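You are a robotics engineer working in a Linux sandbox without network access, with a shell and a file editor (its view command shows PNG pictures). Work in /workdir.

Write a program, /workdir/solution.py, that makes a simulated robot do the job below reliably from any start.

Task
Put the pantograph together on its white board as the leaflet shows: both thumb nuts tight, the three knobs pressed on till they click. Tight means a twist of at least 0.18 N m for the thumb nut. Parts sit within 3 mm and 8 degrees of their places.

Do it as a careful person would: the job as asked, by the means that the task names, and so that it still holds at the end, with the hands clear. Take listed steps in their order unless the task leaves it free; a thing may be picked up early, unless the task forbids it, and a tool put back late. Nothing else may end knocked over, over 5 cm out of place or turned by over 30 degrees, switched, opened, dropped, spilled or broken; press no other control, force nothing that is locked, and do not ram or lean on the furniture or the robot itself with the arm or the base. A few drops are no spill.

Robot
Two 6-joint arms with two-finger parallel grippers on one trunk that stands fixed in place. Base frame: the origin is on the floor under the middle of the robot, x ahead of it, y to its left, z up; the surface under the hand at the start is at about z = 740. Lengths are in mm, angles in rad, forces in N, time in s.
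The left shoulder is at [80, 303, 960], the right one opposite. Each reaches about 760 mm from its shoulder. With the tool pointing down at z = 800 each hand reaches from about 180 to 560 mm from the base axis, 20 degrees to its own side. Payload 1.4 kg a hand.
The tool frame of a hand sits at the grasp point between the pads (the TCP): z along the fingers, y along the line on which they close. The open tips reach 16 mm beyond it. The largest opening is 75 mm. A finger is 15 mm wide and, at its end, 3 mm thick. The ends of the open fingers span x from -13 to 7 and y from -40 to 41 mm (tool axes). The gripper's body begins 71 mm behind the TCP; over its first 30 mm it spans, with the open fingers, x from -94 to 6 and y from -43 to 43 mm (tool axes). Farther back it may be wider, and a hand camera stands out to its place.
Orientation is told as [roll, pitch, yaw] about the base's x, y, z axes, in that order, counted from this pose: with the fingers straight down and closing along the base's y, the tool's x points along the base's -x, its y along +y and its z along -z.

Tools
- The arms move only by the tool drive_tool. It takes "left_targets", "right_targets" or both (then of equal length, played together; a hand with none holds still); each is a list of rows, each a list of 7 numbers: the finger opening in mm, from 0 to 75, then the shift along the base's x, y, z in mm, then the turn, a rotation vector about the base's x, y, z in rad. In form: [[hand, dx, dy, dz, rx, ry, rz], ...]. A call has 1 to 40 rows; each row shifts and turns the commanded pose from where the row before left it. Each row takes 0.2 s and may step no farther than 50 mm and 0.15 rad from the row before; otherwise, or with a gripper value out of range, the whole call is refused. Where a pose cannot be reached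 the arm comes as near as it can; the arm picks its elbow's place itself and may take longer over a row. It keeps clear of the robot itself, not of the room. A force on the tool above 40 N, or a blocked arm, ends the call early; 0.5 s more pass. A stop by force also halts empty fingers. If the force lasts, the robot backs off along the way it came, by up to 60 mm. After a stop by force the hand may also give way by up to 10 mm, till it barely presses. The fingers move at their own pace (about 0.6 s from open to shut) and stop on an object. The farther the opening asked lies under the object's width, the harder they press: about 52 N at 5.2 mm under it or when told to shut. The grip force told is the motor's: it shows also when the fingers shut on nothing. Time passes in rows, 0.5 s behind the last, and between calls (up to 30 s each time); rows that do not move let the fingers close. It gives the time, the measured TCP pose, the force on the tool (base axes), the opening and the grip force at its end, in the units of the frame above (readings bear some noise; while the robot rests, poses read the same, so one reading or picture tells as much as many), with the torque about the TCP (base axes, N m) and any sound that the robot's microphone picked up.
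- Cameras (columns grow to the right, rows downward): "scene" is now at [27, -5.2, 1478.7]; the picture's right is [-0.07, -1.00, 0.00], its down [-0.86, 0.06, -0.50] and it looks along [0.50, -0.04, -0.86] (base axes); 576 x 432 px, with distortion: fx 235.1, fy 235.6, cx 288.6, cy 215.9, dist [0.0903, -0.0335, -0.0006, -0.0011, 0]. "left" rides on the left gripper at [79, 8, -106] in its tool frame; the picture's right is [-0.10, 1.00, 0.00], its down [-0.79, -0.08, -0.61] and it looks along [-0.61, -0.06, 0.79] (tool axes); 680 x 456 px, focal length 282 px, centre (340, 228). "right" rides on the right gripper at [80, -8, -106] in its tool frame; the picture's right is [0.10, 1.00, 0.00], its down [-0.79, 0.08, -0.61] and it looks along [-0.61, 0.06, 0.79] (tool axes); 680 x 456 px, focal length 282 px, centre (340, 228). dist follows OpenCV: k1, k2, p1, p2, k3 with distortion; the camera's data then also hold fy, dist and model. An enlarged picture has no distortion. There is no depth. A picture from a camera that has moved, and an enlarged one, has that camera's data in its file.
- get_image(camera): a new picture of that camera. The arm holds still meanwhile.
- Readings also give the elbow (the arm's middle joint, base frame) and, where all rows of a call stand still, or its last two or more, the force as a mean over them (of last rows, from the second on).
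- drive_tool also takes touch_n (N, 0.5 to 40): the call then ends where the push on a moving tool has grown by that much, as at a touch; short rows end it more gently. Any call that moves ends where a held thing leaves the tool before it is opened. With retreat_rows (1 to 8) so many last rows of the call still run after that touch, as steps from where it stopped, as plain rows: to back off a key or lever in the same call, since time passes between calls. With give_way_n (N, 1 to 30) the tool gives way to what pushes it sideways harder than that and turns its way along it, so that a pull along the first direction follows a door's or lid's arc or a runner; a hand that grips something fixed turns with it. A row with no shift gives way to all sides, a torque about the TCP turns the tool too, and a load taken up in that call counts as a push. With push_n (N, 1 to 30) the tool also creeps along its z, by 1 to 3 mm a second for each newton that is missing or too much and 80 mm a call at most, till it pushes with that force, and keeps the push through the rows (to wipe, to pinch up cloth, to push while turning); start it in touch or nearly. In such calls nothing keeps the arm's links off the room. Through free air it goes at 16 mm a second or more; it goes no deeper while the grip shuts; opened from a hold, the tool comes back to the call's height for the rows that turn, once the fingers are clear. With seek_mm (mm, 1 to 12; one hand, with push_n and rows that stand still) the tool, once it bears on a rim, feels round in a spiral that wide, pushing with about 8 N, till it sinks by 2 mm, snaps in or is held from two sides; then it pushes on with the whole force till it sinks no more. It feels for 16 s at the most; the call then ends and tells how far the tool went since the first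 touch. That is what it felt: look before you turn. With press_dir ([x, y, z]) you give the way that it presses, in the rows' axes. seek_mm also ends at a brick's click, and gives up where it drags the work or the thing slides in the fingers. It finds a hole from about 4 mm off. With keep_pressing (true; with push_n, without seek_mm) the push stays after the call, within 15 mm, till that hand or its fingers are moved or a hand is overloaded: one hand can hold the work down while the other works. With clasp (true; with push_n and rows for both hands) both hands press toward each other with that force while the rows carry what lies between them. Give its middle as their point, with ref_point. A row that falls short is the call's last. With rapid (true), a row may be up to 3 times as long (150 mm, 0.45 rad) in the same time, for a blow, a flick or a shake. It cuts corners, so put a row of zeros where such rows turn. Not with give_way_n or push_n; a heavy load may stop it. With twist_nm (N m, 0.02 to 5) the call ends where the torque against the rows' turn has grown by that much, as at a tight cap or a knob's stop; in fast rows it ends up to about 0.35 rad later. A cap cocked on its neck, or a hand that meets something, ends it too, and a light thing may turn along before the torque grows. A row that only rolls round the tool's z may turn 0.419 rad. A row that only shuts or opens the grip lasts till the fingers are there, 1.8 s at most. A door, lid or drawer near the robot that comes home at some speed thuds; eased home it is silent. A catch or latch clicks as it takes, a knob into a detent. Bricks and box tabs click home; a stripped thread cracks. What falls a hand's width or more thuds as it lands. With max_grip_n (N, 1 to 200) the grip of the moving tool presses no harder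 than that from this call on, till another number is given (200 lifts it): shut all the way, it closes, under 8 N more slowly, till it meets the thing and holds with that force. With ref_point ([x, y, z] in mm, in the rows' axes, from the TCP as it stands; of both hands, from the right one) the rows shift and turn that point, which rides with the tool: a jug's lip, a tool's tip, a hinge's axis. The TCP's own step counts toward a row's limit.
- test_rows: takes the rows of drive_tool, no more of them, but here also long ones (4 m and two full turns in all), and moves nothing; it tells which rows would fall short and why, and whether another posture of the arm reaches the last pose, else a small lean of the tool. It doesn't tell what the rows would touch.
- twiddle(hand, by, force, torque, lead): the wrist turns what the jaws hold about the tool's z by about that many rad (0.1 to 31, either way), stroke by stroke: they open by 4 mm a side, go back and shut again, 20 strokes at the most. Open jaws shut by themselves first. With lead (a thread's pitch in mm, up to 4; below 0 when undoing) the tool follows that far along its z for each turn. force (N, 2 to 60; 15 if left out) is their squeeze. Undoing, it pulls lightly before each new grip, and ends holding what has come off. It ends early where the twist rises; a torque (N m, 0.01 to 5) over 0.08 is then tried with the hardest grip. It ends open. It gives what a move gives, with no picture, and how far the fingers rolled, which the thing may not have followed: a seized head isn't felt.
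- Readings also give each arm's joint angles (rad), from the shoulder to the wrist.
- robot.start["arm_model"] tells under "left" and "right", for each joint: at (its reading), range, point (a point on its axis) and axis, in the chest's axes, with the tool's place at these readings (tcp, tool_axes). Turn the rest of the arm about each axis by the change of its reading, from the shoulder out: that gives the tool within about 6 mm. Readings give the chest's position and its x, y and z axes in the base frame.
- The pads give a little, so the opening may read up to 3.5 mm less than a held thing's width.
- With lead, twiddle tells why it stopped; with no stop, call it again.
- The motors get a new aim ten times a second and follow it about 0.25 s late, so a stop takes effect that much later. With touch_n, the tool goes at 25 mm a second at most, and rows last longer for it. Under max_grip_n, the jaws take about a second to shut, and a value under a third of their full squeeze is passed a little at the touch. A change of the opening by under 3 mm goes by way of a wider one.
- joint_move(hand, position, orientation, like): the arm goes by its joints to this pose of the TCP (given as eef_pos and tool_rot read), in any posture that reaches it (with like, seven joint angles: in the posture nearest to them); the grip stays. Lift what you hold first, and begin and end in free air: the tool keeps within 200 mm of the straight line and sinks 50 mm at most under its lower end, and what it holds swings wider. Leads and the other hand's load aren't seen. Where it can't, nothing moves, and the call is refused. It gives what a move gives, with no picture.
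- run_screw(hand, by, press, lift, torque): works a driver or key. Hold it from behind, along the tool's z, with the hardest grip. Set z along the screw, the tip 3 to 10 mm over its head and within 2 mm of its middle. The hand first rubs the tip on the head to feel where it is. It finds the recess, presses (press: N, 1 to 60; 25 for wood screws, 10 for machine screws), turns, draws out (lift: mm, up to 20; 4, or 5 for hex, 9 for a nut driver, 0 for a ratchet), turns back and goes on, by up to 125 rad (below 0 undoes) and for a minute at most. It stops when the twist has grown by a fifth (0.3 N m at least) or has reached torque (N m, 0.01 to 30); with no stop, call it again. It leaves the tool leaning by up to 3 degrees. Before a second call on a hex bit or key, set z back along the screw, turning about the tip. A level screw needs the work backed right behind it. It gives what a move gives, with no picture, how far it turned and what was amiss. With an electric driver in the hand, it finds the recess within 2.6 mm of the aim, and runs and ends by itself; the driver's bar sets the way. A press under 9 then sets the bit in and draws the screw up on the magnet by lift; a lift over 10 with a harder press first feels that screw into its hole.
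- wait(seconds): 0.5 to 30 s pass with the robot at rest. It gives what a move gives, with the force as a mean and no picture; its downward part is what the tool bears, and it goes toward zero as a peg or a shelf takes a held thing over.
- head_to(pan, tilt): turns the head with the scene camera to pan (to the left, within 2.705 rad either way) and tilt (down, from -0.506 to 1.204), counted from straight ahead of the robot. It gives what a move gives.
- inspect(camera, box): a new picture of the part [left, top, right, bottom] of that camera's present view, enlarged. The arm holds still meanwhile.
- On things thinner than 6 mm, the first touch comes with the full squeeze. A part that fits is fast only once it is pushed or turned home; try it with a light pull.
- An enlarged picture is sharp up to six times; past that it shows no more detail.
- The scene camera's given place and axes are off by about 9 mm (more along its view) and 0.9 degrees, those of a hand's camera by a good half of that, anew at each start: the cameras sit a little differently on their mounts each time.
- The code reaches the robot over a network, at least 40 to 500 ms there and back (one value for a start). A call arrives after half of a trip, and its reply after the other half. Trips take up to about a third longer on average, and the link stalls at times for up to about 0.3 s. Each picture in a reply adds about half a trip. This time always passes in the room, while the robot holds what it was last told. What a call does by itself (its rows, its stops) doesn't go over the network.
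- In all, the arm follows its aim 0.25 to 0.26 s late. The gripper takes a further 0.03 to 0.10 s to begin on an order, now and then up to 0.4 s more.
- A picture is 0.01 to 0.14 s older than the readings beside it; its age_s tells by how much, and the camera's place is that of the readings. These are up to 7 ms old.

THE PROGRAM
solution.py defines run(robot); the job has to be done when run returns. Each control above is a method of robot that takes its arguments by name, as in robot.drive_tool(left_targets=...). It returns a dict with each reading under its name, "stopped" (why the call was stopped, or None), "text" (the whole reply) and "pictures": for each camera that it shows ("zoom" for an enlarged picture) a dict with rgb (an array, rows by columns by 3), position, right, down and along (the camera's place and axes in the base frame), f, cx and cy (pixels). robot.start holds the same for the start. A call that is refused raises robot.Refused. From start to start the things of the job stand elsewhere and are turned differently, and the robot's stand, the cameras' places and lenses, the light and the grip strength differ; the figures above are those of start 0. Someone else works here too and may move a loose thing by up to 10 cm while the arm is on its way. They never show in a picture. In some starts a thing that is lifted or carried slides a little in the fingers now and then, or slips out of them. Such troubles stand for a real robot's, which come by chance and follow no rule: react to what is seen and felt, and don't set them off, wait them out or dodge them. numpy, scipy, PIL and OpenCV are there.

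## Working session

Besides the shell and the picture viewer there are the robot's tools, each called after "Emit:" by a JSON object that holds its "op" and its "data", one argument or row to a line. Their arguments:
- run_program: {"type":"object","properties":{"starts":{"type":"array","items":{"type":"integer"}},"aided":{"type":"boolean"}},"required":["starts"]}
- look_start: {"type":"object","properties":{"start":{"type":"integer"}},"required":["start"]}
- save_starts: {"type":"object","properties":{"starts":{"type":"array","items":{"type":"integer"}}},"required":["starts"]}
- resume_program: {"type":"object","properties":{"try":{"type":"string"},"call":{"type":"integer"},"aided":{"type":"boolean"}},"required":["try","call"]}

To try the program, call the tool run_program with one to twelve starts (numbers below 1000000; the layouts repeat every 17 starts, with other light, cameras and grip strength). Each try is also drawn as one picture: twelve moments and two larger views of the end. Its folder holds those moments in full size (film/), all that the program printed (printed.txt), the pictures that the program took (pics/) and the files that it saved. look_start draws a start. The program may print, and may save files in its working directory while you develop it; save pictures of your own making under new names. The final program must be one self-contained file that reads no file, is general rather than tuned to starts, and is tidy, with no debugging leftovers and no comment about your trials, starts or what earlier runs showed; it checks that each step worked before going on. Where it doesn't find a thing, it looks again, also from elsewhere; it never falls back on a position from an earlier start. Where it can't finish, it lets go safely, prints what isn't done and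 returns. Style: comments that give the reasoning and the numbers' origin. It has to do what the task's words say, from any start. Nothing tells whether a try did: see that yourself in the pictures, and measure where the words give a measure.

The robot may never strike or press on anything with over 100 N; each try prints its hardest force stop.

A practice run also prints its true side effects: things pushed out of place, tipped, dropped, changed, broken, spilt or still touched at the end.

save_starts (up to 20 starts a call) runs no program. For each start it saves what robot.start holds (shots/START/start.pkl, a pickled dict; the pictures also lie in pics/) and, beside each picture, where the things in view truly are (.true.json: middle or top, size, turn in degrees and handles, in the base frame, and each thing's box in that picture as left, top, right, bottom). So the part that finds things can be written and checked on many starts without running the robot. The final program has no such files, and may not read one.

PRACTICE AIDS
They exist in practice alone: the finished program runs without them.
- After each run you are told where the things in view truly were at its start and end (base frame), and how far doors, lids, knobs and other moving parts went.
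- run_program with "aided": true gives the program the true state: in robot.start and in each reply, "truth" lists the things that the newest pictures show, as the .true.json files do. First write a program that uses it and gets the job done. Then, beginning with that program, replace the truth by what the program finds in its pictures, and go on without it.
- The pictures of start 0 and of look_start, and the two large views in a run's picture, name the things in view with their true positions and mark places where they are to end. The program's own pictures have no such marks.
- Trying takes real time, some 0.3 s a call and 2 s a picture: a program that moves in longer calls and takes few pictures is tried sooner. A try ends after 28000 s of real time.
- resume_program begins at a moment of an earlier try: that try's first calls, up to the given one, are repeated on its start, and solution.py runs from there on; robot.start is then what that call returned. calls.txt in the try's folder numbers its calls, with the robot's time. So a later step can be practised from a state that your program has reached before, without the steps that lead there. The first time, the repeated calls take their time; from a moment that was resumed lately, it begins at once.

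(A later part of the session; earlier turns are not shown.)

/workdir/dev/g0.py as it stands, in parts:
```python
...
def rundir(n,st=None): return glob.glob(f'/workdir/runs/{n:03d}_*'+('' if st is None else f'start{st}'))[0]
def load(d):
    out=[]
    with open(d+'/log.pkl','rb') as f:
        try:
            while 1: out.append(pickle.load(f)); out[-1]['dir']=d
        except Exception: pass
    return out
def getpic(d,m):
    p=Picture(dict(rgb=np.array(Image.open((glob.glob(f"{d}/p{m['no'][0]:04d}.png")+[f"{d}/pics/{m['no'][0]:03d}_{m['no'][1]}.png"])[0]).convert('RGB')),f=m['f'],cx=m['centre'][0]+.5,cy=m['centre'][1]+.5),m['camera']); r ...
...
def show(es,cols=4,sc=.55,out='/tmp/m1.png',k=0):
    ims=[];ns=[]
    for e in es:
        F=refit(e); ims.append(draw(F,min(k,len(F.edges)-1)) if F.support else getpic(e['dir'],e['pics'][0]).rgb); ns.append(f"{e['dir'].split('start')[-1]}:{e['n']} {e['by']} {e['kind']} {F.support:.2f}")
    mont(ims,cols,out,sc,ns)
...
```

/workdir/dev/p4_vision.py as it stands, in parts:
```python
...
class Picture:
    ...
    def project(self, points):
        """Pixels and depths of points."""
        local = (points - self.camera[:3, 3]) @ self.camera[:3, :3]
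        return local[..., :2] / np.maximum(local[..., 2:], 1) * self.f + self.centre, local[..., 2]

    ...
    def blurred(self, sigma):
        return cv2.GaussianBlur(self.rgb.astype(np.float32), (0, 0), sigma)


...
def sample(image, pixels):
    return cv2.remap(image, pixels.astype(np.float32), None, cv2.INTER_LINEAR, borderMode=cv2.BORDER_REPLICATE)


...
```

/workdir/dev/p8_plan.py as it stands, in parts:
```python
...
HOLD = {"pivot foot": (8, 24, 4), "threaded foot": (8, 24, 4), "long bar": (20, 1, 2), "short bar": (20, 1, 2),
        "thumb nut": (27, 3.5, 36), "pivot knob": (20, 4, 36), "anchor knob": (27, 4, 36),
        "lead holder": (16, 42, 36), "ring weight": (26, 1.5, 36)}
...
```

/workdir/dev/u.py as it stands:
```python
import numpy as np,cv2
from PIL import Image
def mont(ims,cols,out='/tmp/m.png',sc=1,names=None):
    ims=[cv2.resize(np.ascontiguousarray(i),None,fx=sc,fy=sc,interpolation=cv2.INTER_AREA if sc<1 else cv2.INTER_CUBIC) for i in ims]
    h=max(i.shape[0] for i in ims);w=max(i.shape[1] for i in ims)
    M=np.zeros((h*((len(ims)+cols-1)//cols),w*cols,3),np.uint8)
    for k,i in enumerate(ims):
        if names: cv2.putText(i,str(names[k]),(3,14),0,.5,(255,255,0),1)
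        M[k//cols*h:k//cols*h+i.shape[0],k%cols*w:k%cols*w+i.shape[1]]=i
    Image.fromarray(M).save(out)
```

```bash
cd /workdir/runs; cut -c1-170 015_start0/log.txt
```

```text
[355 0s] STATE 10
[355 0s] PLAN anchor knob right [ -54. -346.  -14.] [-88.  155.6  29. ] 0.22 [ 2.1 -0.2] [1.1 0. ]
[358 683s] sight anchor knob 0.91 388 [ 1.  -3.3 -0.9 -0.9 -0.3  0. ] [0.1 0.  0.2]
[361 688s] sight anchor knob 0.95 388 [-0.6  0.6  1.  -0.8 -1.5  0. ] [0.1 0.  0.1]
[365 694s] at grasp [ 1.2  0.3 -0.7 -0.8  1.8  1.2]
[366 695s] width 25.6 51.9
[370 705s] measure True 1.0 249 [  0.3  -0.1   0.2   5.3 -24.7  -0.3] [ 0.1  0.2  0.2 11.1 10.   7.8] 25.6
[370 705s] aside [  0.4   0.3   7.6  14.4 -24.5  -1.2]
[374 712s] measure True 0.99 244 [ 0.  -0.  -0.   1.6  1.5  0.1] [ 0.1  0.2  0.2 11.9 10.4  7.7] 25.6
[374 712s] aside [-0.5  0.6  2.2 -3.3  2.9  4. ]
[379 719s] entered [  0.3   0.1 -10.2  -2.4   2.    3. ] [-0.1  0.2 -0.1]
[379 719s] down [ 0.3  0.1  0.8 -2.4  2.   3. ] [-0.1  0.2 -0.1]
[381 719s] measure True 0.85 249 [-0.  -0.  -0.   1.1 -6.8 -0. ] [ 0.2  0.2  0.2 10.9 10.   5.2] 25.6
[381 719s] sits [   0.1    0.4    1.2    2.8   -3.6 -171.7]
[382 720s] press 6 [-1.8  0.6 -1.7 -1.5 -3.1] [-1.8 -1.9  3.6] 0
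[383 721s] press 9 [-0.   0.3 -0.9  2.9 -3.4] [-0.2  0.5  6.8] 0
[384 722s] press 12 [-1.2 -0.3 -2.6 -3.2 -2.1] [ 0.7  0.4 10.3] 0
[385 723s] press 15 [-2.4  0.4 -3.1 -3.   0.1] [-2.4 -1.8 11. ] 0
[386 724s] press 18 [-1.9 -0.3 -3.6 -0.8 -0.1] [-0.1  0.5 14.7] 0
[387 725s] press 21 [-2.1 -0.6 -4.5 -2.5  0.9] [-1.7 -1.6 15.7] 0
[388 726s] press 24 [-3.5 -0.3 -5.2 -6.5  2.1] [-1.6 -1.1 20.4] 0
[389 727s] press 27 [-3.3 -0.  -6.1 -5.8  5.1] [-2. -1. 23.] 0
[390 728s] press 30 [ -4.6  -1.7  -7.5 -13.3   9.9] [-2.1 -0.7 25.6] 0
[391 729s] press 33 [ -5.5  -2.9 -11.1 -17.6  12.4] [-0.6  0.8 28.5] 0
[392 731s] STOP stopped in row 2 (right hand): the arm was blocked; the commanded pose is now the measured one
[392 731s] press 36 [-1.8  1.2 -0.9  2.1 -2.9] [0.6 1.  3.2] 0
[398 737s] check anchor knob 0.85 388 [  0.5   0.9  -0.5  39.2 -11.3  20.9] [ 0.1  0.2  0.1  9.3  7.6 22. ]
[398 737s] STATE 11
[398 737s] PLAN pivot knob right [ -46. -297.  -14.] [100.8   0.   38. ] 0.37 [ 2.3 -0. ] [ 1.1 -0.1]
[402 749s] sight pivot knob 1.0 314 [ 0.  -4.2  0.1 -6.1  0.6 -0. ] [0.2 0.  0.3]
[407 760s] sight pivot knob 1.0 322 [-0.5  0.7 -0.1 -2.8  0.7 -0. ] [0.2 0.  0.2]
[411 766s] at grasp [ 0.7 -0.2  0.3 -3.  -6.4 -0.7]
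[412 767s] width 18.4 52.1
[416 776s] measure True 0.97 186 [ 0.6 -0.1  0.5  6.1  2.9 -0.4] [ 0.2  0.2  0.2 11.6 13.5  8.4] 18.4
[416 776s]   seat far 0.83 90 [0.  0.4 0.1] [0.2 0.2 0.2]
[416 776s] aside [-0.7  0.3  7.5 -4.2 -1.5  3.9]
[420 784s] measure True 0.95 188 [ 0.  -0.  -0.   4.2  3.2 -0.3] [ 0.2  0.2  0.2 11.6 13.3  8.3] 18.4
[420 784s]   seat far 0.76 86 [0.1 0.4 0.1] [0.3 0.2 0.2]
[420 784s] aside [ 0.9 -1.   0.7 -4.8 -0.1 -1.2]
[424 791s] measure True 0.94 188 [ 0.1  0.  -0.2 -1.1  3.8  0.1] [ 0.2  0.2  0.2 11.4 13.5  8.3] 18.4
[424 791s]   seat far 0.73 86 [0.  0.4 0.1] [0.3 0.2 0.2]
[424 791s] aside [-0.5 -0.3 -0.  -2.6  6.8 -1.5]
[431 800s] entered [ 0.3  0.6 -6.6  4.5 -1.5 -2.7] [-0.3  0.   0.6]
[431 800s] down [ 0.3  0.6  4.4  4.5 -1.5 -2.7] [-0.3  0.   0.6]
[433 800s] measure True 0.87 188 [ 0.4 -0.1 -0.6  1.6 -4.1 -0.1] [ 0.2  0.2  0.2  9.4 11.5  5.7] 18.4
[433 800s] sits [ -0.4   0.1   4.9  -0.3  -5.9 867.1]
[434 801s] press 6 [-1.1 -0.3 -0.5 -0.3 -3.8] [3.1 0.9 4.3] 0
[435 802s] press 9 [-2.1 -0.4 -2.3  1.5 -1.7] [-0.5  0.3  6.2] 0
[436 803s] press 12 [-2.6 -0.6 -3.3  1.7  1.4] [1.1 0.6 7.8] 0
[437 804s] press 15 [-3.1 -1.7 -4.3  3.   8.6] [ 1.1  1.1 11. ] 0
[438 805s] press 18 [-3.7 -0.5 -5.2  1.5  6.5] [ 2.6  0.1 15.3] 0
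[439 806s] press 21 [-4.6 -1.  -6.1  1.4 10.6] [ 2.   1.6 19.2] 0
[440 807s] press 24 [-5.7 -1.2 -7.9  3.1 16.8] [ 0.  1. 19.] 0
[441 808s] press 27 [ -7.5  -2.  -10.4   3.5  24. ] [ 2.3  1.8 20.2] 0
[442 809s] press 30 [ -7.5  -2.4 -11.1   4.3  28.1] [ 0.8  0.4 24.1] 0
[443 810s] press 33 [ -8.6  -1.2 -13.3   4.2  29.2] [ 2.3  1.4 26.1] 0
[444 811s] STOP stopped in row 2 (right hand): the arm was blocked; the commanded pose is now the measured one
[444 811s] press 36 [-1.4  0.2 -1.3 -0.1 -9. ] [-1.3 -0.8  6.8] 0
[450 818s] check pivot knob 0.89 291 [  0.8   0.4  -0.8   1.8 -13.8  14. ] [ 0.2  0.2  0.2  9.  12.4 26.5]
[450 818s] STATE 12
[450 818s] PLAN pivot knob right [-155. -227.  -14.] [-88.   0.  38.] 0.22 [ 2.6 -1.1] [ 1.9 -0. ]
[455 833s] sight pivot knob 1.0 314 [-0.7 -0.3 -1.1 -1.  -0.2  0. ] [0.1 0.2 0.3]
[459 841s] sight pivot knob 1.0 326 [-0.3 -0.5  1.8  0.7  2.4  0. ] [0.1 0.1 0.2]
[463 846s] at grasp [-0.3  0.4  0.1  1.8 -0.1  1.2]
[464 848s] width 18.7 52.0
[468 857s] measure True 0.71 185 [ 0.2  0.1  0.9 -1.2 -2.4  0.1] [ 0.2  0.2  0.3 17.7 16.8  8. ] 18.7
[468 857s]   seat near 0.82 91 [ 0.7 -0.1  0. ] [0.2 0.2 0.2]
[468 857s] aside [ -0.3  -0.6   5.4   5.  -11.3  -0.6]
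[471 861s] measure True 0.72 186 [ 0.2 -0.1 -0.2  3.1  7.1 -0.2] [ 0.2  0.2  0.3 17.5 16.8  7.9] 18.7
[471 861s]   seat near 0.8 81 [ 0.8 -0.2  0.1] [0.2 0.2 0.2]
[471 861s] aside [-0.3 -0.5 -0.3 -9.6  6.9 -3.2]
[476 867s] entered [-0.  -1.1 -5.1 -0.4  3.6 -6. ] [-0.1  0.8  0.3]
[477 868s] down [ 0.9 -0.9  5.5 -0.6 -0.5 -2.6] [0.3 0.4 0.3]
[479 868s] measure True 0.8 187 [ 0.1  0.  -0.1  3.9  0.  -0.3] [ 0.2  0.2  0.2 12.9 13.2  5.3] 18.7
[479 868s] sits [   1.1    0.1    5.4   -1.8   -4.5 -698.4]
[480 870s] press 6 [ -1.7  -2.3   1.2 -12.3   3.6] [1.  0.6 0. ] 0
[481 871s] press 9 [-1.2 -0.8 -1.3 -7.6  3.8] [-0.5  1.5  1.8] 0
[482 872s] press 12 [-1.2 -0.  -1.7 -3.5  4.9] [-0.6  0.4  7.4] 0
[483 873s] press 15 [-1.9 -0.7 -2.5 -6.1  6.4] [ 0.8  0.9 10.9] 0
[484 874s] press 18 [-1.9 -0.6 -2.8 -4.4  5.4] [ 0.7  1.6 12.5] 0
[485 875s] press 21 [-2.  -0.7 -3.1 -5.2  5.9] [-0.2  0.1 14.9] 0
[486 876s] press 24 [-3.6 -1.5 -4.3 -9.3 10.9] [-0.3  0.3 15.9] 0
[487 877s] press 27 [ -4.1  -1.   -4.6 -11.1  11.9] [ 0.3  0.5 20. ] 0
[488 878s] press 30 [ -4.7  -1.   -5.2 -13.7  15.6] [ 0.   1.  22.4] 0
[489 879s] press 33 [ -6.   -2.1  -6.3 -17.2  17.6] [ 1.1  1.1 24.5] 0
[490 880s] press 36 [ -7.   -3.   -8.8 -22.5  20.6] [ 0.1  1.4 27.8] 0
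[491 881s] press 39 [ -8.6  -3.7 -10.9 -27.2  26.6] [ 0.7  2.5 28.7] 0
[497 887s] check pivot knob 0.86 319 [  0.8   0.2  -1.4 -18.3 -11.3  -4.7] [ 0.1  0.1  0.3 12.2 12.3 25.8]
[497 887s] STATE 13
[497 887s] PLAN lead holder right [ 127. -327.   -8.] [ -88.  -155.6    0. ] 0.22 [ 1.  -0.1] [ 2.2 -0.1]
[500 894s] sight lead holder 0.26 293 [ -0.9 -14.3 -11.2  -1.2   1.1  -0. ] [0.9 0.3 1.1]
[500 894s] Traceback (most recent call last):
  File "solution.py", line 1434, in run
    try: _run(Spy(robot))
         ~~~~^^^^^^^^^^^^
  File "solution.py", line 1386, in run
    save(job,i); job.do(STEPS[i])
                 ~~~~~~^^^^^^^^^^
  File "solution.py", line 1340, in do
    hand, thing = self.fetch(step, 3 if "knob" in step.kind else 1)
                  ~~~~~~~~~~^^^^^^^^^^^^^^^^^^^^^^^^^^^^^^^^^^^^^^^
  File "solution.py", line 1260, in fetch
    self.pick(hand, thing, first)
    ~~~~~~~~~^^^^^^^^^^^^^^^^^^^^
  File "solution.py", line 1148, in pick
    self.sight(hand, thing, 6)
    ~~~~~~~~~~^^^^^^^^^^^^^^^^
  File "solution.py", line 1136, in sight
    raise Trouble(f"the {thing.kind} is not where it was")
<run_path>.Trouble: the lead holder is not where it was

[500 894s] real 256.67857933044434 cpu 5.998481547
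```

```bash
cd /workdir/dev; cat > a.py <<'E'
from g0 import *
import collections
for d in [rundir(15),rundir(14),rundir(11,12),rundir(11,0)]:
  L=load(d); c=collections.defaultdict(list)
  for e in L:
    if e['what']=='call':
        for l in e['r']['text'].split('\n'): c[l.split(':')[0][:40]].append((e['n'],l))
  for k,v in c.items():
    if len(v)<30 and 'pic' not in k: print(d[-12:],k,v[:6])
L=load(rundir(15))
es=[e for e in L if e['what']=='fit' and (e['by']=='check' or e['kind']=='lead holder' or e['n'] in(381,424,433) and e['by']=='measure')]
show(es,4,.55,k=1)
E
python3 a.py | cut -c1-900; cat ../runs/015_start0/printed.txt | head -5
```

```text
s/015_start0 taken [(357, 'taken'), (360, 'taken'), (369, 'taken'), (373, 'taken'), (380, 'taken'), (397, 'taken')]
s/015_start0 3.09 times; it has an f, cx and cy of it [(358, '3.09 times; it has an f, cx and cy of its own')]
s/015_start0 4.04 times; it has an f, cx and cy of it [(361, '4.04 times; it has an f, cx and cy of its own')]
s/015_start0 left_mean force [(366, 'left_mean force: [-0.04, -0.02, -0.05]'), (393, 'left_mean force: [-0.14, -0.04, 0.16]'), (394, 'left_mean force: [-0.12, 0.09, 0.29]'), (395, 'left_mean force: [0.1, -0.13, -0.11]'), (412, 'left_mean force: [0.22, -0.38, -0.08]'), (445, 'left_mean force: [0.14, -0.02, -0.12]')]
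s/015_start0 right_mean force [(366, 'right_mean force: [-0.3, 0.0, 1.51]'), (393, 'right_mean force: [0.29, -0.03, 3.56]'), (394, 'right_mean force: [0.28, 0.17, 4.01]'), (395, 'right_mean force: [0.3, 0.34, 1.46]'), (412, 'right_mean force: [-0.29, 0.51, 0.64]'), (445, 'right_mean force: [-1.67, -0.96, 3.88]')]
s/015_start0 2.42 times; it has an f, cx and cy of it [(370, '2.42 times; it has an f, cx and cy of its own')]
s/015_start0 2.40 times; it has an f, cx and cy of it [(374, '2.40 times; it has an f, cx and cy of its own'), (381, '2.40 times; it has an f, cx and cy of its own')]
s/015_start0 heard [(382, 'heard: snap'), (434, 'heard: snap'), (481, 'heard: snap')]
s/015_start0 stopped in row 2 (right hand) [(392, 'stopped in row 2 (right hand): the arm was blocked; the commanded pose is now the measured one'), (444, 'stopped in row 2 (right hand): the arm was blocked; the commanded pose is now the measured one')]
s/015_start0 3.59 times; it has an f, cx and cy of it [(398, '3.59 times; it has an f, cx and cy of its own')]
s/015_start0 3.38 times; it has an f, cx and cy of it [(402, '3.38 times; it has an f, cx and cy of its own')]
s/015_start0 4.79 times; it has an f, cx and cy of it [(407, '4.79 times; it has an f, cx and cy of its own')]
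s/015_start0 2.81 times; it has an f, cx and cy of it [(416, '2.81 times; it has an f, cx and cy of its own'), (420, '2.81 times; it has an f, cx and cy of its own'), (424, '2.81 times; it has an f, cx and cy of its own'), (433, '2.81 times; it has an f, cx and cy of its own')]
s/015_start0 4.18 times; it has an f, cx and cy of it [(450, '4.18 times; it has an f, cx and cy of its own')]
s/015_start0 3.86 times; it has an f, cx and cy of it [(455, '3.86 times; it has an f, cx and cy of its own')]
s/015_start0 5.30 times; it has an f, cx and cy of it [(459, '5.30 times; it has an f, cx and cy of its own')]
s/015_start0 2.92 times; it has an f, cx and cy of it [(468, '2.92 times; it has an f, cx and cy of its own'), (479, '2.92 times; it has an f, cx and cy of its own')]
s/015_start0 2.93 times; it has an f, cx and cy of it [(471, '2.93 times; it has an f, cx and cy of its own')]
s/015_start0 4.02 times; it has an f, cx and cy of it [(497, '4.02 times; it has an f, cx and cy of its own')]
s/015_start0 2.59 times; it has an f, cx and cy of it [(500, '2.59 times; it has an f, cx and cy of its own')]
s/014_start0 taken [(357, 'taken'), (360, 'taken'), (370, 'taken'), (376, 'taken'), (389, 'taken'), (395, 'taken')]
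s/014_start0 3.35 times; it has an f, cx and cy of it [(358, '3.35 times; it has an f, cx and cy of its own')]
s/014_start0 4.56 times; it has an f, cx and cy of it [(361, '4.56 times; it has an f, cx and cy of its own')]
s/014_start0 4.33 times; it has an f, cx and cy of it [(371, '4.33 times; it has an f, cx and cy of its own')]
s/014_start0 3.62 times; it has an f, cx and cy of it [(390, '3.62 times; it has an f, cx and cy of its own')]
s/014_start0 3.64 times; it has an f, cx and cy of it [(398, '3.64 times; it has an f, cx and cy of its own'), (421, '3.64 times; it has an f, cx and cy of its own'), (479, '3.64 times; it has an f, cx and cy of its own')]
s/014_start0 3.65 times; it has an f, cx and cy of it [(405, '3.65 times; it has an f, cx and cy of its own'), (428, '3.65 times; it has an f, cx and cy of its own'), (463, '3.65 times; it has an f, cx and cy of its own'), (488, '3.65 times; it has an f, cx and cy of its own')]
s/014_start0 3.68 times; it has an f, cx and cy of it [(412, '3.68 times; it has an f, cx and cy of its own'), (435, '3.68 times; it has an f, cx and cy of its own'), (442, '3.68 times; it has an f, cx and cy of its own'), (449, '3.68 times; it has an f, cx and cy of its own'), (456, '3.68 times; it has an f, cx and cy of its own'), (470, '3.68 times; it has an f, cx and cy of its own')]
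s/014_start0 stopped in row 18 (right hand) [(490, 'stopped in row 18 (right hand): the held thing left the tool; the commanded pose is now the measured one')]
s/014_start0 3.58 times; it has an f, cx and cy of it [(494, '3.58 times; it has an f, cx and cy of its own'), (524, '3.58 times; it has an f, cx and cy of its own')]
s/014_start0 4.02 times; it has an f, cx and cy of it [(527, '4.02 times; it has an f, cx and cy of its own')]
/011_start12 left joints allow a turn about the tool' [(1, "left joints allow a turn about the tool's z of: [2.094, -2.094]"), (21, "left joints allow a turn about the tool's z of: [2.094, -2.094]"), (23, "left joints allow a turn about the tool's z of: [0.698, -3.491]"), (25, "left joints allow a turn about the tool's z of: [3.491, -0.698]"), (26, "left joints allow a turn about the tool's z of: [3.491, -0.698]"), (28, "left joints allow a turn about the tool's z of: [3.142, -1.047]")]
/011_start12 taken [(4, 'taken'), (22, 'taken'), (24, 'taken'), (27, 'taken'), (29, 'taken'), (31, 'taken')]
/011_start12 1.47 times; it has an f, cx and cy of it [(5, '1.47 times; it has an f, cx and cy of its own')]
/011_start12 3.28 times; it has an f, cx and cy of it [(6, '3.28 times; it has an f, cx and cy of its own')]
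/011_start12 3.18 times; it has an f, cx and cy of it [(7, '3.18 times; it has an f, cx and cy of its own')]
/011_start12 3.59 times; it has an f, cx and cy of it [(8, '3.59 times; it has an f, cx and cy of its own')]
/011_start12 3.61 times; it has an f, cx and cy of it [(9, '3.61 times; it has an f, cx and cy of its own')]
/011_start12 3.04 times; it has an f, cx and cy of it [(10, '3.04 times; it has an f, cx and cy of its own')]
/011_start12 3.76 times; it has an f, cx and cy of it [(11, '3.76 times; it has an f, cx and cy of its own')]
/011_start12 4.21 times; it has an f, cx and cy of it [(12, '4.21 times; it has an f, cx and cy of its own'), (13, '4.21 times; it has an f, cx and cy of its own')]
/011_start12 3.60 times; it has an f, cx and cy of it [(14, '3.60 times; it has an f, cx and cy of its own')]
/011_start12 4.39 times; it has an f, cx and cy of it [(15, '4.39 times; it has an f, cx and cy of its own')]
/011_start12 4.80 times; it has an f, cx and cy of it [(16, '4.80 times; it has an f, cx and cy of its own')]
/011_start12 4.85 times; it has an f, cx and cy of it [(17, '4.85 times; it has an f, cx and cy of its own')]
/011_start12 4.20 times; it has an f, cx and cy of it [(18, '4.20 times; it has an f, cx and cy of its own')]
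/011_start12 2.13 times; it has an f, cx and cy of it [(19, '2.13 times; it has an f, cx and cy of its own')]
/011_start12 2.67 times; it has an f, cx and cy of it [(20, '2.67 times; it has an f, cx and cy of its own')]
/011_start12 left_mean force [(48, 'left_mean force: [-0.58, -0.6, 0.09]'), (50, 'left_mean force: [-0.37, -0.47, 0.06]'), (52, 'left_mean force: [-0.35, -0.25, -0.04]'), (54, 'left_mean force: [-0.19, -0.33, -0.02]'), (66, 'left_mean force: [-0.16, -0.63, -0.07]'), (70, 'left_mean force: [-0.37, -0.38, 0.01]')]
/011_start12 right_mean force [(48, 'right_mean force: [-0.01, 0.07, -0.16]'), (50, 'right_mean force: [-0.17, 0.01, -0.17]'), (52, 'right_mean force: [0.22, 0.17, -0.41]'), (54, 'right_mean force: [-0.16, 0.09, -0.33]'), (66, 'right_mean force: [-0.87, 0.04, 1.09]'), (70, 'right_mean force: [-0.22, -0.35, -0.25]')]
/011_start12 2.59 times; it has an f, cx and cy of it [(57, '2.59 times; it has an f, cx and cy of its own')]
/011_start12 3.43 times; it has an f, cx and cy of it [(60, '3.43 times; it has an f, cx and cy of its own')]
/011_start12 2.97 times; it has an f, cx and cy of it [(72, '2.97 times; it has an f, cx and cy of its own'), (104, '2.97 times; it has an f, cx and cy of its own')]
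/011_start12 3.00 times; it has an f, cx and cy of it [(88, '3.00 times; it has an f, cx and cy of its own')]
/011_start12 2.56 times; it has an f, cx and cy of it [(91, '2.56 times; it has an f, cx and cy of its own')]
/011_start12 3.40 times; it has an f, cx and cy of it [(94, '3.40 times; it has an f, cx and cy of its own')]
/011_start12 2.96 times; it has an f, cx and cy of it [(119, '2.96 times; it has an f, cx and cy of its own')]
/011_start12 2.65 times; it has an f, cx and cy of it [(122, '2.65 times; it has an f, cx and cy of its own')]
/011_start12 3.51 times; it has an f, cx and cy of it [(125, '3.51 times; it has an f, cx and cy of its own')]
/011_start12 stopped in row 16 (right hand) [(133, 'stopped in row 16 (right hand): the held thing left the tool; the commanded pose is now the measured one')]
s/011_start0 1.62 times; it has an f, cx and cy of it [(5, '1.62 times; it has an f, cx and cy of its own')]
s/011_start0 3.93 times; it has an f, cx and cy of it [(6, '3.93 times; it has an f, cx and cy of its own')]
s/011_start0 3.74 times; it has an f, cx and cy of it [(7, '3.74 times; it has an f, cx and cy of its own')]
s/011_start0 4.35 times; it has an f, cx and cy of it [(8, '4.35 times; it has an f, cx and cy of its own')]
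s/011_start0 4.33 times; it has an f, cx and cy of it [(9, '4.33 times; it has an f, cx and cy of its own')]
s/011_start0 3.82 times; it has an f, cx and cy of it [(10, '3.82 times; it has an f, cx and cy of its own')]
s/011_start0 4.38 times; it has an f, cx and cy of it [(11, '4.38 times; it has an f, cx and cy of its own')]
s/011_start0 5.02 times; it has an f, cx and cy of it [(12, '5.02 times; it has an f, cx and cy of its own')]
s/011_start0 5.03 times; it has an f, cx and cy of it [(13, '5.03 times; it has an f, cx and cy of its own')]
s/011_start0 4.50 times; it has an f, cx and cy of it [(14, '4.50 times; it has an f, cx and cy of its own')]
s/011_start0 5.05 times; it has an f, cx and cy of it [(15, '5.05 times; it has an f, cx and cy of its own')]
s/011_start0 5.68 times; it has an f, cx and cy of it [(16, '5.68 times; it has an f, cx and cy of its own')]
s/011_start0 5.71 times; it has an f, cx and cy of it [(17, '5.71 times; it has an f, cx and cy of its own')]
s/011_start0 5.16 times; it has an f, cx and cy of it [(18, '5.16 times; it has an f, cx and cy of its own')]
s/011_start0 2.69 times; it has an f, cx and cy of it [(19, '2.69 times; it has an f, cx and cy of its own')]
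s/011_start0 3.21 times; it has an f, cx and cy of it [(20, '3.21 times; it has an f, cx and cy of its own'), (63, '3.21 times; it has an f, cx and cy of its own')]
s/011_start0 left_mean force [(50, 'left_mean force: [-0.43, -0.46, -0.22]'), (52, 'left_mean force: [-0.17, -0.57, -0.12]'), (54, 'left_mean force: [-0.25, -0.63, -0.46]'), (56, 'left_mean force: [-0.62, -0.39, -0.38]'), (69, 'left_mean force: [0.06, -0.39, -0.01]'), (88, 'left_mean force: [0.07, -0.29, 0.02]')]
s/011_start0 right_mean force [(50, 'right_mean force: [-0.05, -0.35, -0.24]'), (52, 'right_mean force: [-0.17, -0.28, -0.12]'), (54, 'right_mean force: [-0.44, -0.02, -0.15]'), (56, 'right_mean force: [-0.11, 0.08, -0.28]'), (69, 'right_mean force: [0.14, -0.58, 1.72]'), (88, 'right_mean force: [-1.25, -0.54, 0.07]')]
s/011_start0 2.51 times; it has an f, cx and cy of it [(59, '2.51 times; it has an f, cx and cy of its own')]
s/011_start0 2.85 times; it has an f, cx and cy of it [(73, '2.85 times; it has an f, cx and cy of its own'), (289, '2.85 times; it has an f, cx and cy of its own')]
s/011_start0 2.87 times; it has an f, cx and cy of it [(91, '2.87 times; it has an f, cx and cy of its own')]
s/011_start0 2.54 times; it has an f, cx and cy of it [(94, '2.54 times; it has an f, cx and cy of its own')]
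s/011_start0 3.35 times; it has an f, cx and cy of it [(97, '3.35 times; it has an f, cx and cy of its own'), (130, '3.35 times; it has an f, cx and cy of its own')]
s/011_start0 2.81 times; it has an f, cx and cy of it [(108, '2.81 times; it has an f, cx and cy of its own'), (140, '2.81 times; it has an f, cx and cy of its own'), (219, '2.81 times; it has an f, cx and cy of its own')]
s/011_start0 2.89 times; it has an f, cx and cy of it [(123, '2.89 times; it has an f, cx and cy of its own'), (225, '2.89 times; it has an f, cx and cy of its own')]
s/011_start0 2.56 times; it has an f, cx and cy of it [(126, '2.56 times; it has an f, cx and cy of its own')]
s/011_start0 2.90 times; it has an f, cx and cy of it [(153, '2.90 times; it has an f, cx and cy of its own'), (295, '2.90 times; it has an f, cx and cy of its own')]
s/011_start0 2.70 times; it has an f, cx and cy of it [(156, '2.70 times; it has an f, cx and cy of its own'), (200, '2.70 times; it has an f, cx and cy of its own')]
s/011_start0 3.47 times; it has an f, cx and cy of it [(159, '3.47 times; it has an f, cx and cy of its own')]
s/011_start0 2.97 times; it has an f, cx and cy of it [(169, '2.97 times; it has an f, cx and cy of its own')]
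s/011_start0 3.08 times; it has an f, cx and cy of it [(181, '3.08 times; it has an f, cx and cy of its own')]
s/011_start0 2.96 times; it has an f, cx and cy of it [(185, '2.96 times; it has an f, cx and cy of its own')]
s/011_start0 2.88 times; it has an f, cx and cy of it [(190, '2.88 times; it has an f, cx and cy of its own'), (262, '2.88 times; it has an f, cx and cy of its own')]
s/011_start0 2.80 times; it has an f, cx and cy of it [(222, '2.80 times; it has an f, cx and cy of its own'), (234, '2.80 times; it has an f, cx and cy of its own')]
s/011_start0 2.83 times; it has an f, cx and cy of it [(256, '2.83 times; it has an f, cx and cy of its own')]
s/011_start0 2.98 times; it has an f, cx and cy of it [(259, '2.98 times; it has an f, cx and cy of its own')]
s/011_start0 2.74 times; it has an f, cx and cy of it [(270, '2.74 times; it has an f, cx and cy of its own'), (355, '2.74 times; it has an f, cx and cy of its own')]
s/011_start0 3.14 times; it has an f, cx and cy of it [(292, '3.14 times; it has an f, cx and cy of its own')]
s/011_start0 2.68 times; it has an f, cx and cy of it [(304, '2.68 times; it has an f, cx and cy of its own')]
s/011_start0 3.00 times; it has an f, cx and cy of it [(315, '3.00 times; it has an f, cx and cy of its own')]
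s/011_start0 2.58 times; it has an f, cx and cy of it [(319, '2.58 times; it has an f, cx and cy of its own')]
s/011_start0 2.78 times; it has an f, cx and cy of it [(324, '2.78 times; it has an f, cx and cy of its own')]
s/011_start0 2.62 times; it has an f, cx and cy of it [(333, '2.62 times; it has an f, cx and cy of its own')]
irst)
    ~~~~~~~~~^^^^^^^^^^^^^^^^^^^^
  File "solution.py", line 1148, in pick
    self.sight(hand, thing, 6)
    ~~~~~~~~~~^^^^^^^^^^^^^^^^
```

View /tmp/m1.png

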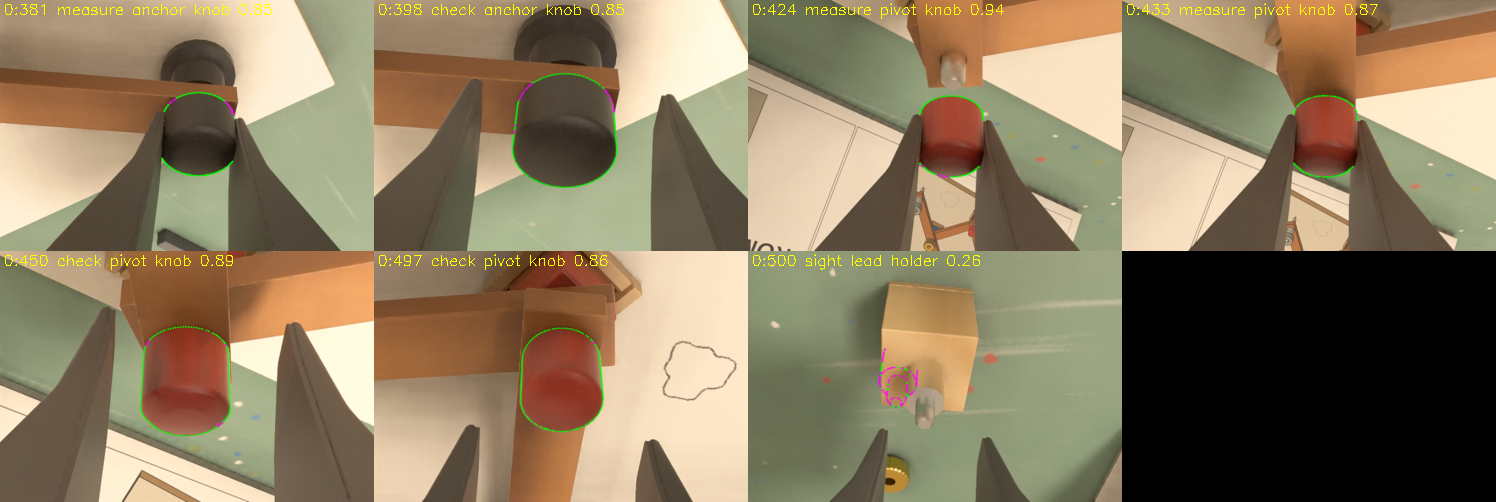

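```bash
cd /workdir/dev; cat > a.py <<'E'
from g0 import *
ims=[]
for s,ks in ((0,(0,1,4,8)),(1,(5,9)),(12,(0,5,7)),(14,(0,4,5))):
    d=rundir(11,s); e=[e for e in load(d) if e['what']=='tiles'][0]
    ims+=[getpic(d,e['pics'][k]).rgb for k in ks]
print(ims[0].shape)
mont(ims,4,'/tmp/m1.png',.7)
E
python3 a.py | cut -c1-300
```

```text
(435, 576, 3)
```

View /tmp/m1.png

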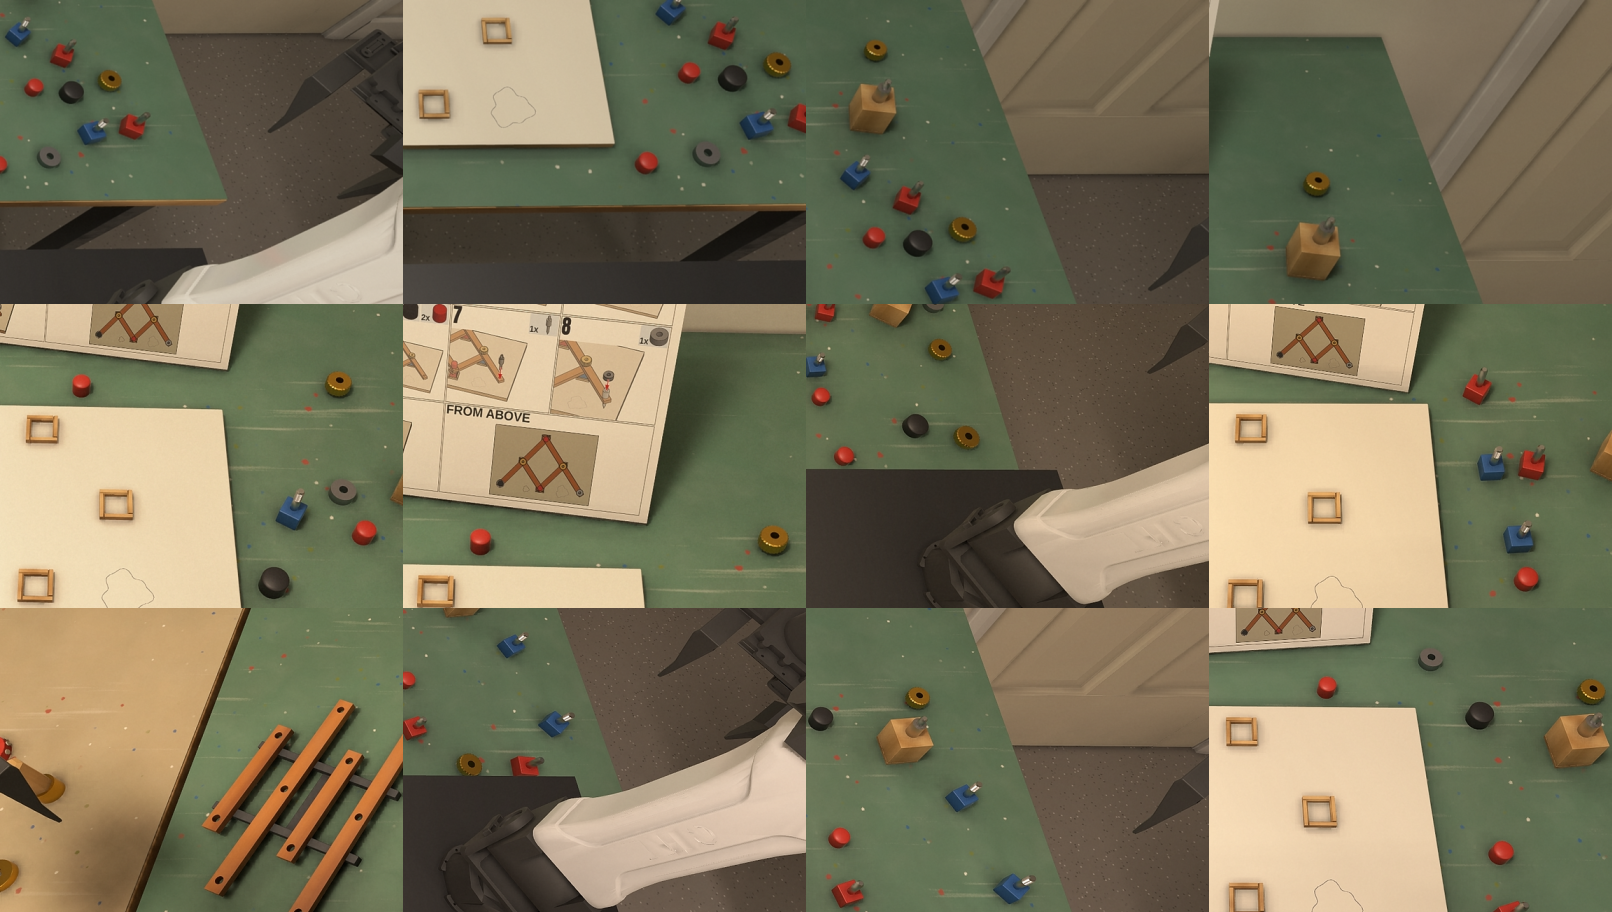

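```bash
cd /workdir/dev; cat > a.py <<'E'
from g0 import *
import collections
np.set_printoptions(precision=2)
for s in (0,1,12,14):
    d=rundir(11,s); L=load(d); e=[e for e in L if e['what']=='tiles'][0]; P=[getpic(d,m) for m in e['pics'][:12]]
    def col(pts):
        p=min(P,key=lambda p:abs((p.project(pts.mean(0))[0]-p.size/2)/p.size).max())
        return np.log(sample(p.blurred(.8),p.project(pts)[0][None])[0]+12)
    g=np.array([(x,y,0) for x in np.linspace(-1,1,7) for y in np.linspace(-1,1,7)])
    W=np.median(col(g*40),0); print('start',s,'white',np.exp(W)-12)
    f=lambda c:np.c_[c[:,0]-c[:,1],c[:,2]-c[:,1],c[:,1]]
    out=collections.defaultdict(list)
    for x,y in((-165,0),(-150,-450),(280,-420),(280,400),(0,-260)): out['table'].append(f(col(g*12+[x,y,-14])-W))
    for t in L[0]['start']['truth']:
        if t['name'] in HOLD:
            c=np.array(t['centre'])-e['bc']; c[2]={'lead holder':8,'pivot foot':-4,'threaded foot':-4}.get(t['name'],c[2])
            out[t['name']].append(f(col(g*7+c)-W))
    if s in(0,12,14):
      for k,v in out.items(): v=np.vstack(v); print('  %-14s'%k,*np.percentile(v,[15,50,85],axis=0).T)
E
python3 a.py | cut -c1-300
```

```text
start 0 white [209.83 194.   164.41]
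  table          [-0.26 -0.24 -0.23] [-0.1  -0.1  -0.08] [-0.68 -0.56 -0.53]
  threaded foot  [-0.53 -0.47 -0.39] [0.44 0.47 0.5 ] [-1.18 -0.96 -0.82]
  pivot foot     [0.87 0.95 1.03] [-0.12 -0.09 -0.06] [-1.66 -1.39 -1.27]
  long bar       [0.37 0.39 0.43] [-0.49 -0.43 -0.38] [-1.43 -0.62 -0.53]
  short bar      [0.38 0.4  0.41] [-0.45 -0.43 -0.37] [-0.72 -0.6  -0.53]
  lead holder    [0.21 0.22 0.23] [-0.42 -0.38 -0.35] [-0.95 -0.61 -0.57]
  ring weight    [-0.11 -0.01 -0.01] [0.   0.07 0.08] [-1.28 -0.8  -0.78]
  thumb nut      [0.08 0.24 0.26] [-0.98 -0.86 -0.67] [-1.16 -0.85 -0.64]
  pivot knob     [0.74 0.89 1.01] [-0.11 -0.07 -0.02] [-1.54 -1.21 -1.01]
  anchor knob    [-0.02 -0.01 -0.  ] [0.06 0.07 0.08] [-1.4  -1.28 -1.13]
start 1 white [240.23 219.69 181.27]
start 12 white [245.37 217.31 173.27]
  table          [-0.25 -0.23 -0.02] [-0.1  -0.09  0.08] [-0.9  -0.71 -0.55]
  threaded foot  [-0.46 -0.44 -0.41] [0.42 0.48 0.5 ] [-1.21 -0.95 -0.87]
  pivot foot     [0.85 0.97 1.02] [-0.13 -0.08 -0.05] [-1.61 -1.38 -1.27]
  long bar       [0.33 0.38 0.42] [-0.43 -0.36 -0.29] [-1.56 -0.63 -0.56]
  short bar      [0.38 0.4  0.42] [-0.44 -0.4  -0.33] [-0.95 -0.64 -0.56]
  lead holder    [0.19 0.21 0.23] [-0.41 -0.36 -0.32] [-0.78 -0.5  -0.45]
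  ring weight    [-0.06 -0.01  0.01] [0.   0.05 0.06] [-1.48 -0.84 -0.83]
  thumb nut      [0.18 0.24 0.26] [-0.92 -0.82 -0.56] [-1.6  -1.05 -0.88]
  pivot knob     [0.74 0.9  1.02] [-0.11 -0.06 -0.01] [-1.44 -1.25 -1.  ]
  anchor knob    [-0.01 -0.01  0.  ] [0.06 0.08 0.08] [-1.46 -1.3  -1.09]
start 14 white [243.14 216.1  180.06]
  table          [-0.25 -0.23 -0.02] [-0.1  -0.09  0.07] [-0.97 -0.64 -0.55]
  threaded foot  [-0.53 -0.48 -0.41] [0.45 0.48 0.5 ] [-1.22 -1.   -0.89]
  pivot foot     [0.84 0.97 1.01] [-0.12 -0.06 -0.05] [-1.64 -1.39 -1.29]
  long bar       [0.34 0.38 0.4 ] [-0.42 -0.36 -0.31] [-1.66 -0.61 -0.53]
  short bar      [0.38 0.39 0.41] [-0.42 -0.4  -0.34] [-0.74 -0.61 -0.52]
  lead holder    [0.21 0.22 0.24] [-0.39 -0.36 -0.34] [-0.53 -0.5  -0.47]
  ring weight    [-0.11 -0.01  0.01] [0.01 0.06 0.06] [-1.59 -0.78 -0.77]
  thumb nut      [0.13 0.24 0.26] [-0.9  -0.8  -0.59] [-1.52 -1.01 -0.79]
  pivot knob     [0.74 0.9  1.  ] [-0.12 -0.08 -0.02] [-1.62 -1.21 -0.99]
  anchor knob    [-0.02 -0.01  0.  ] [0.06 0.07 0.08] [-1.4  -1.29 -1.14]
```

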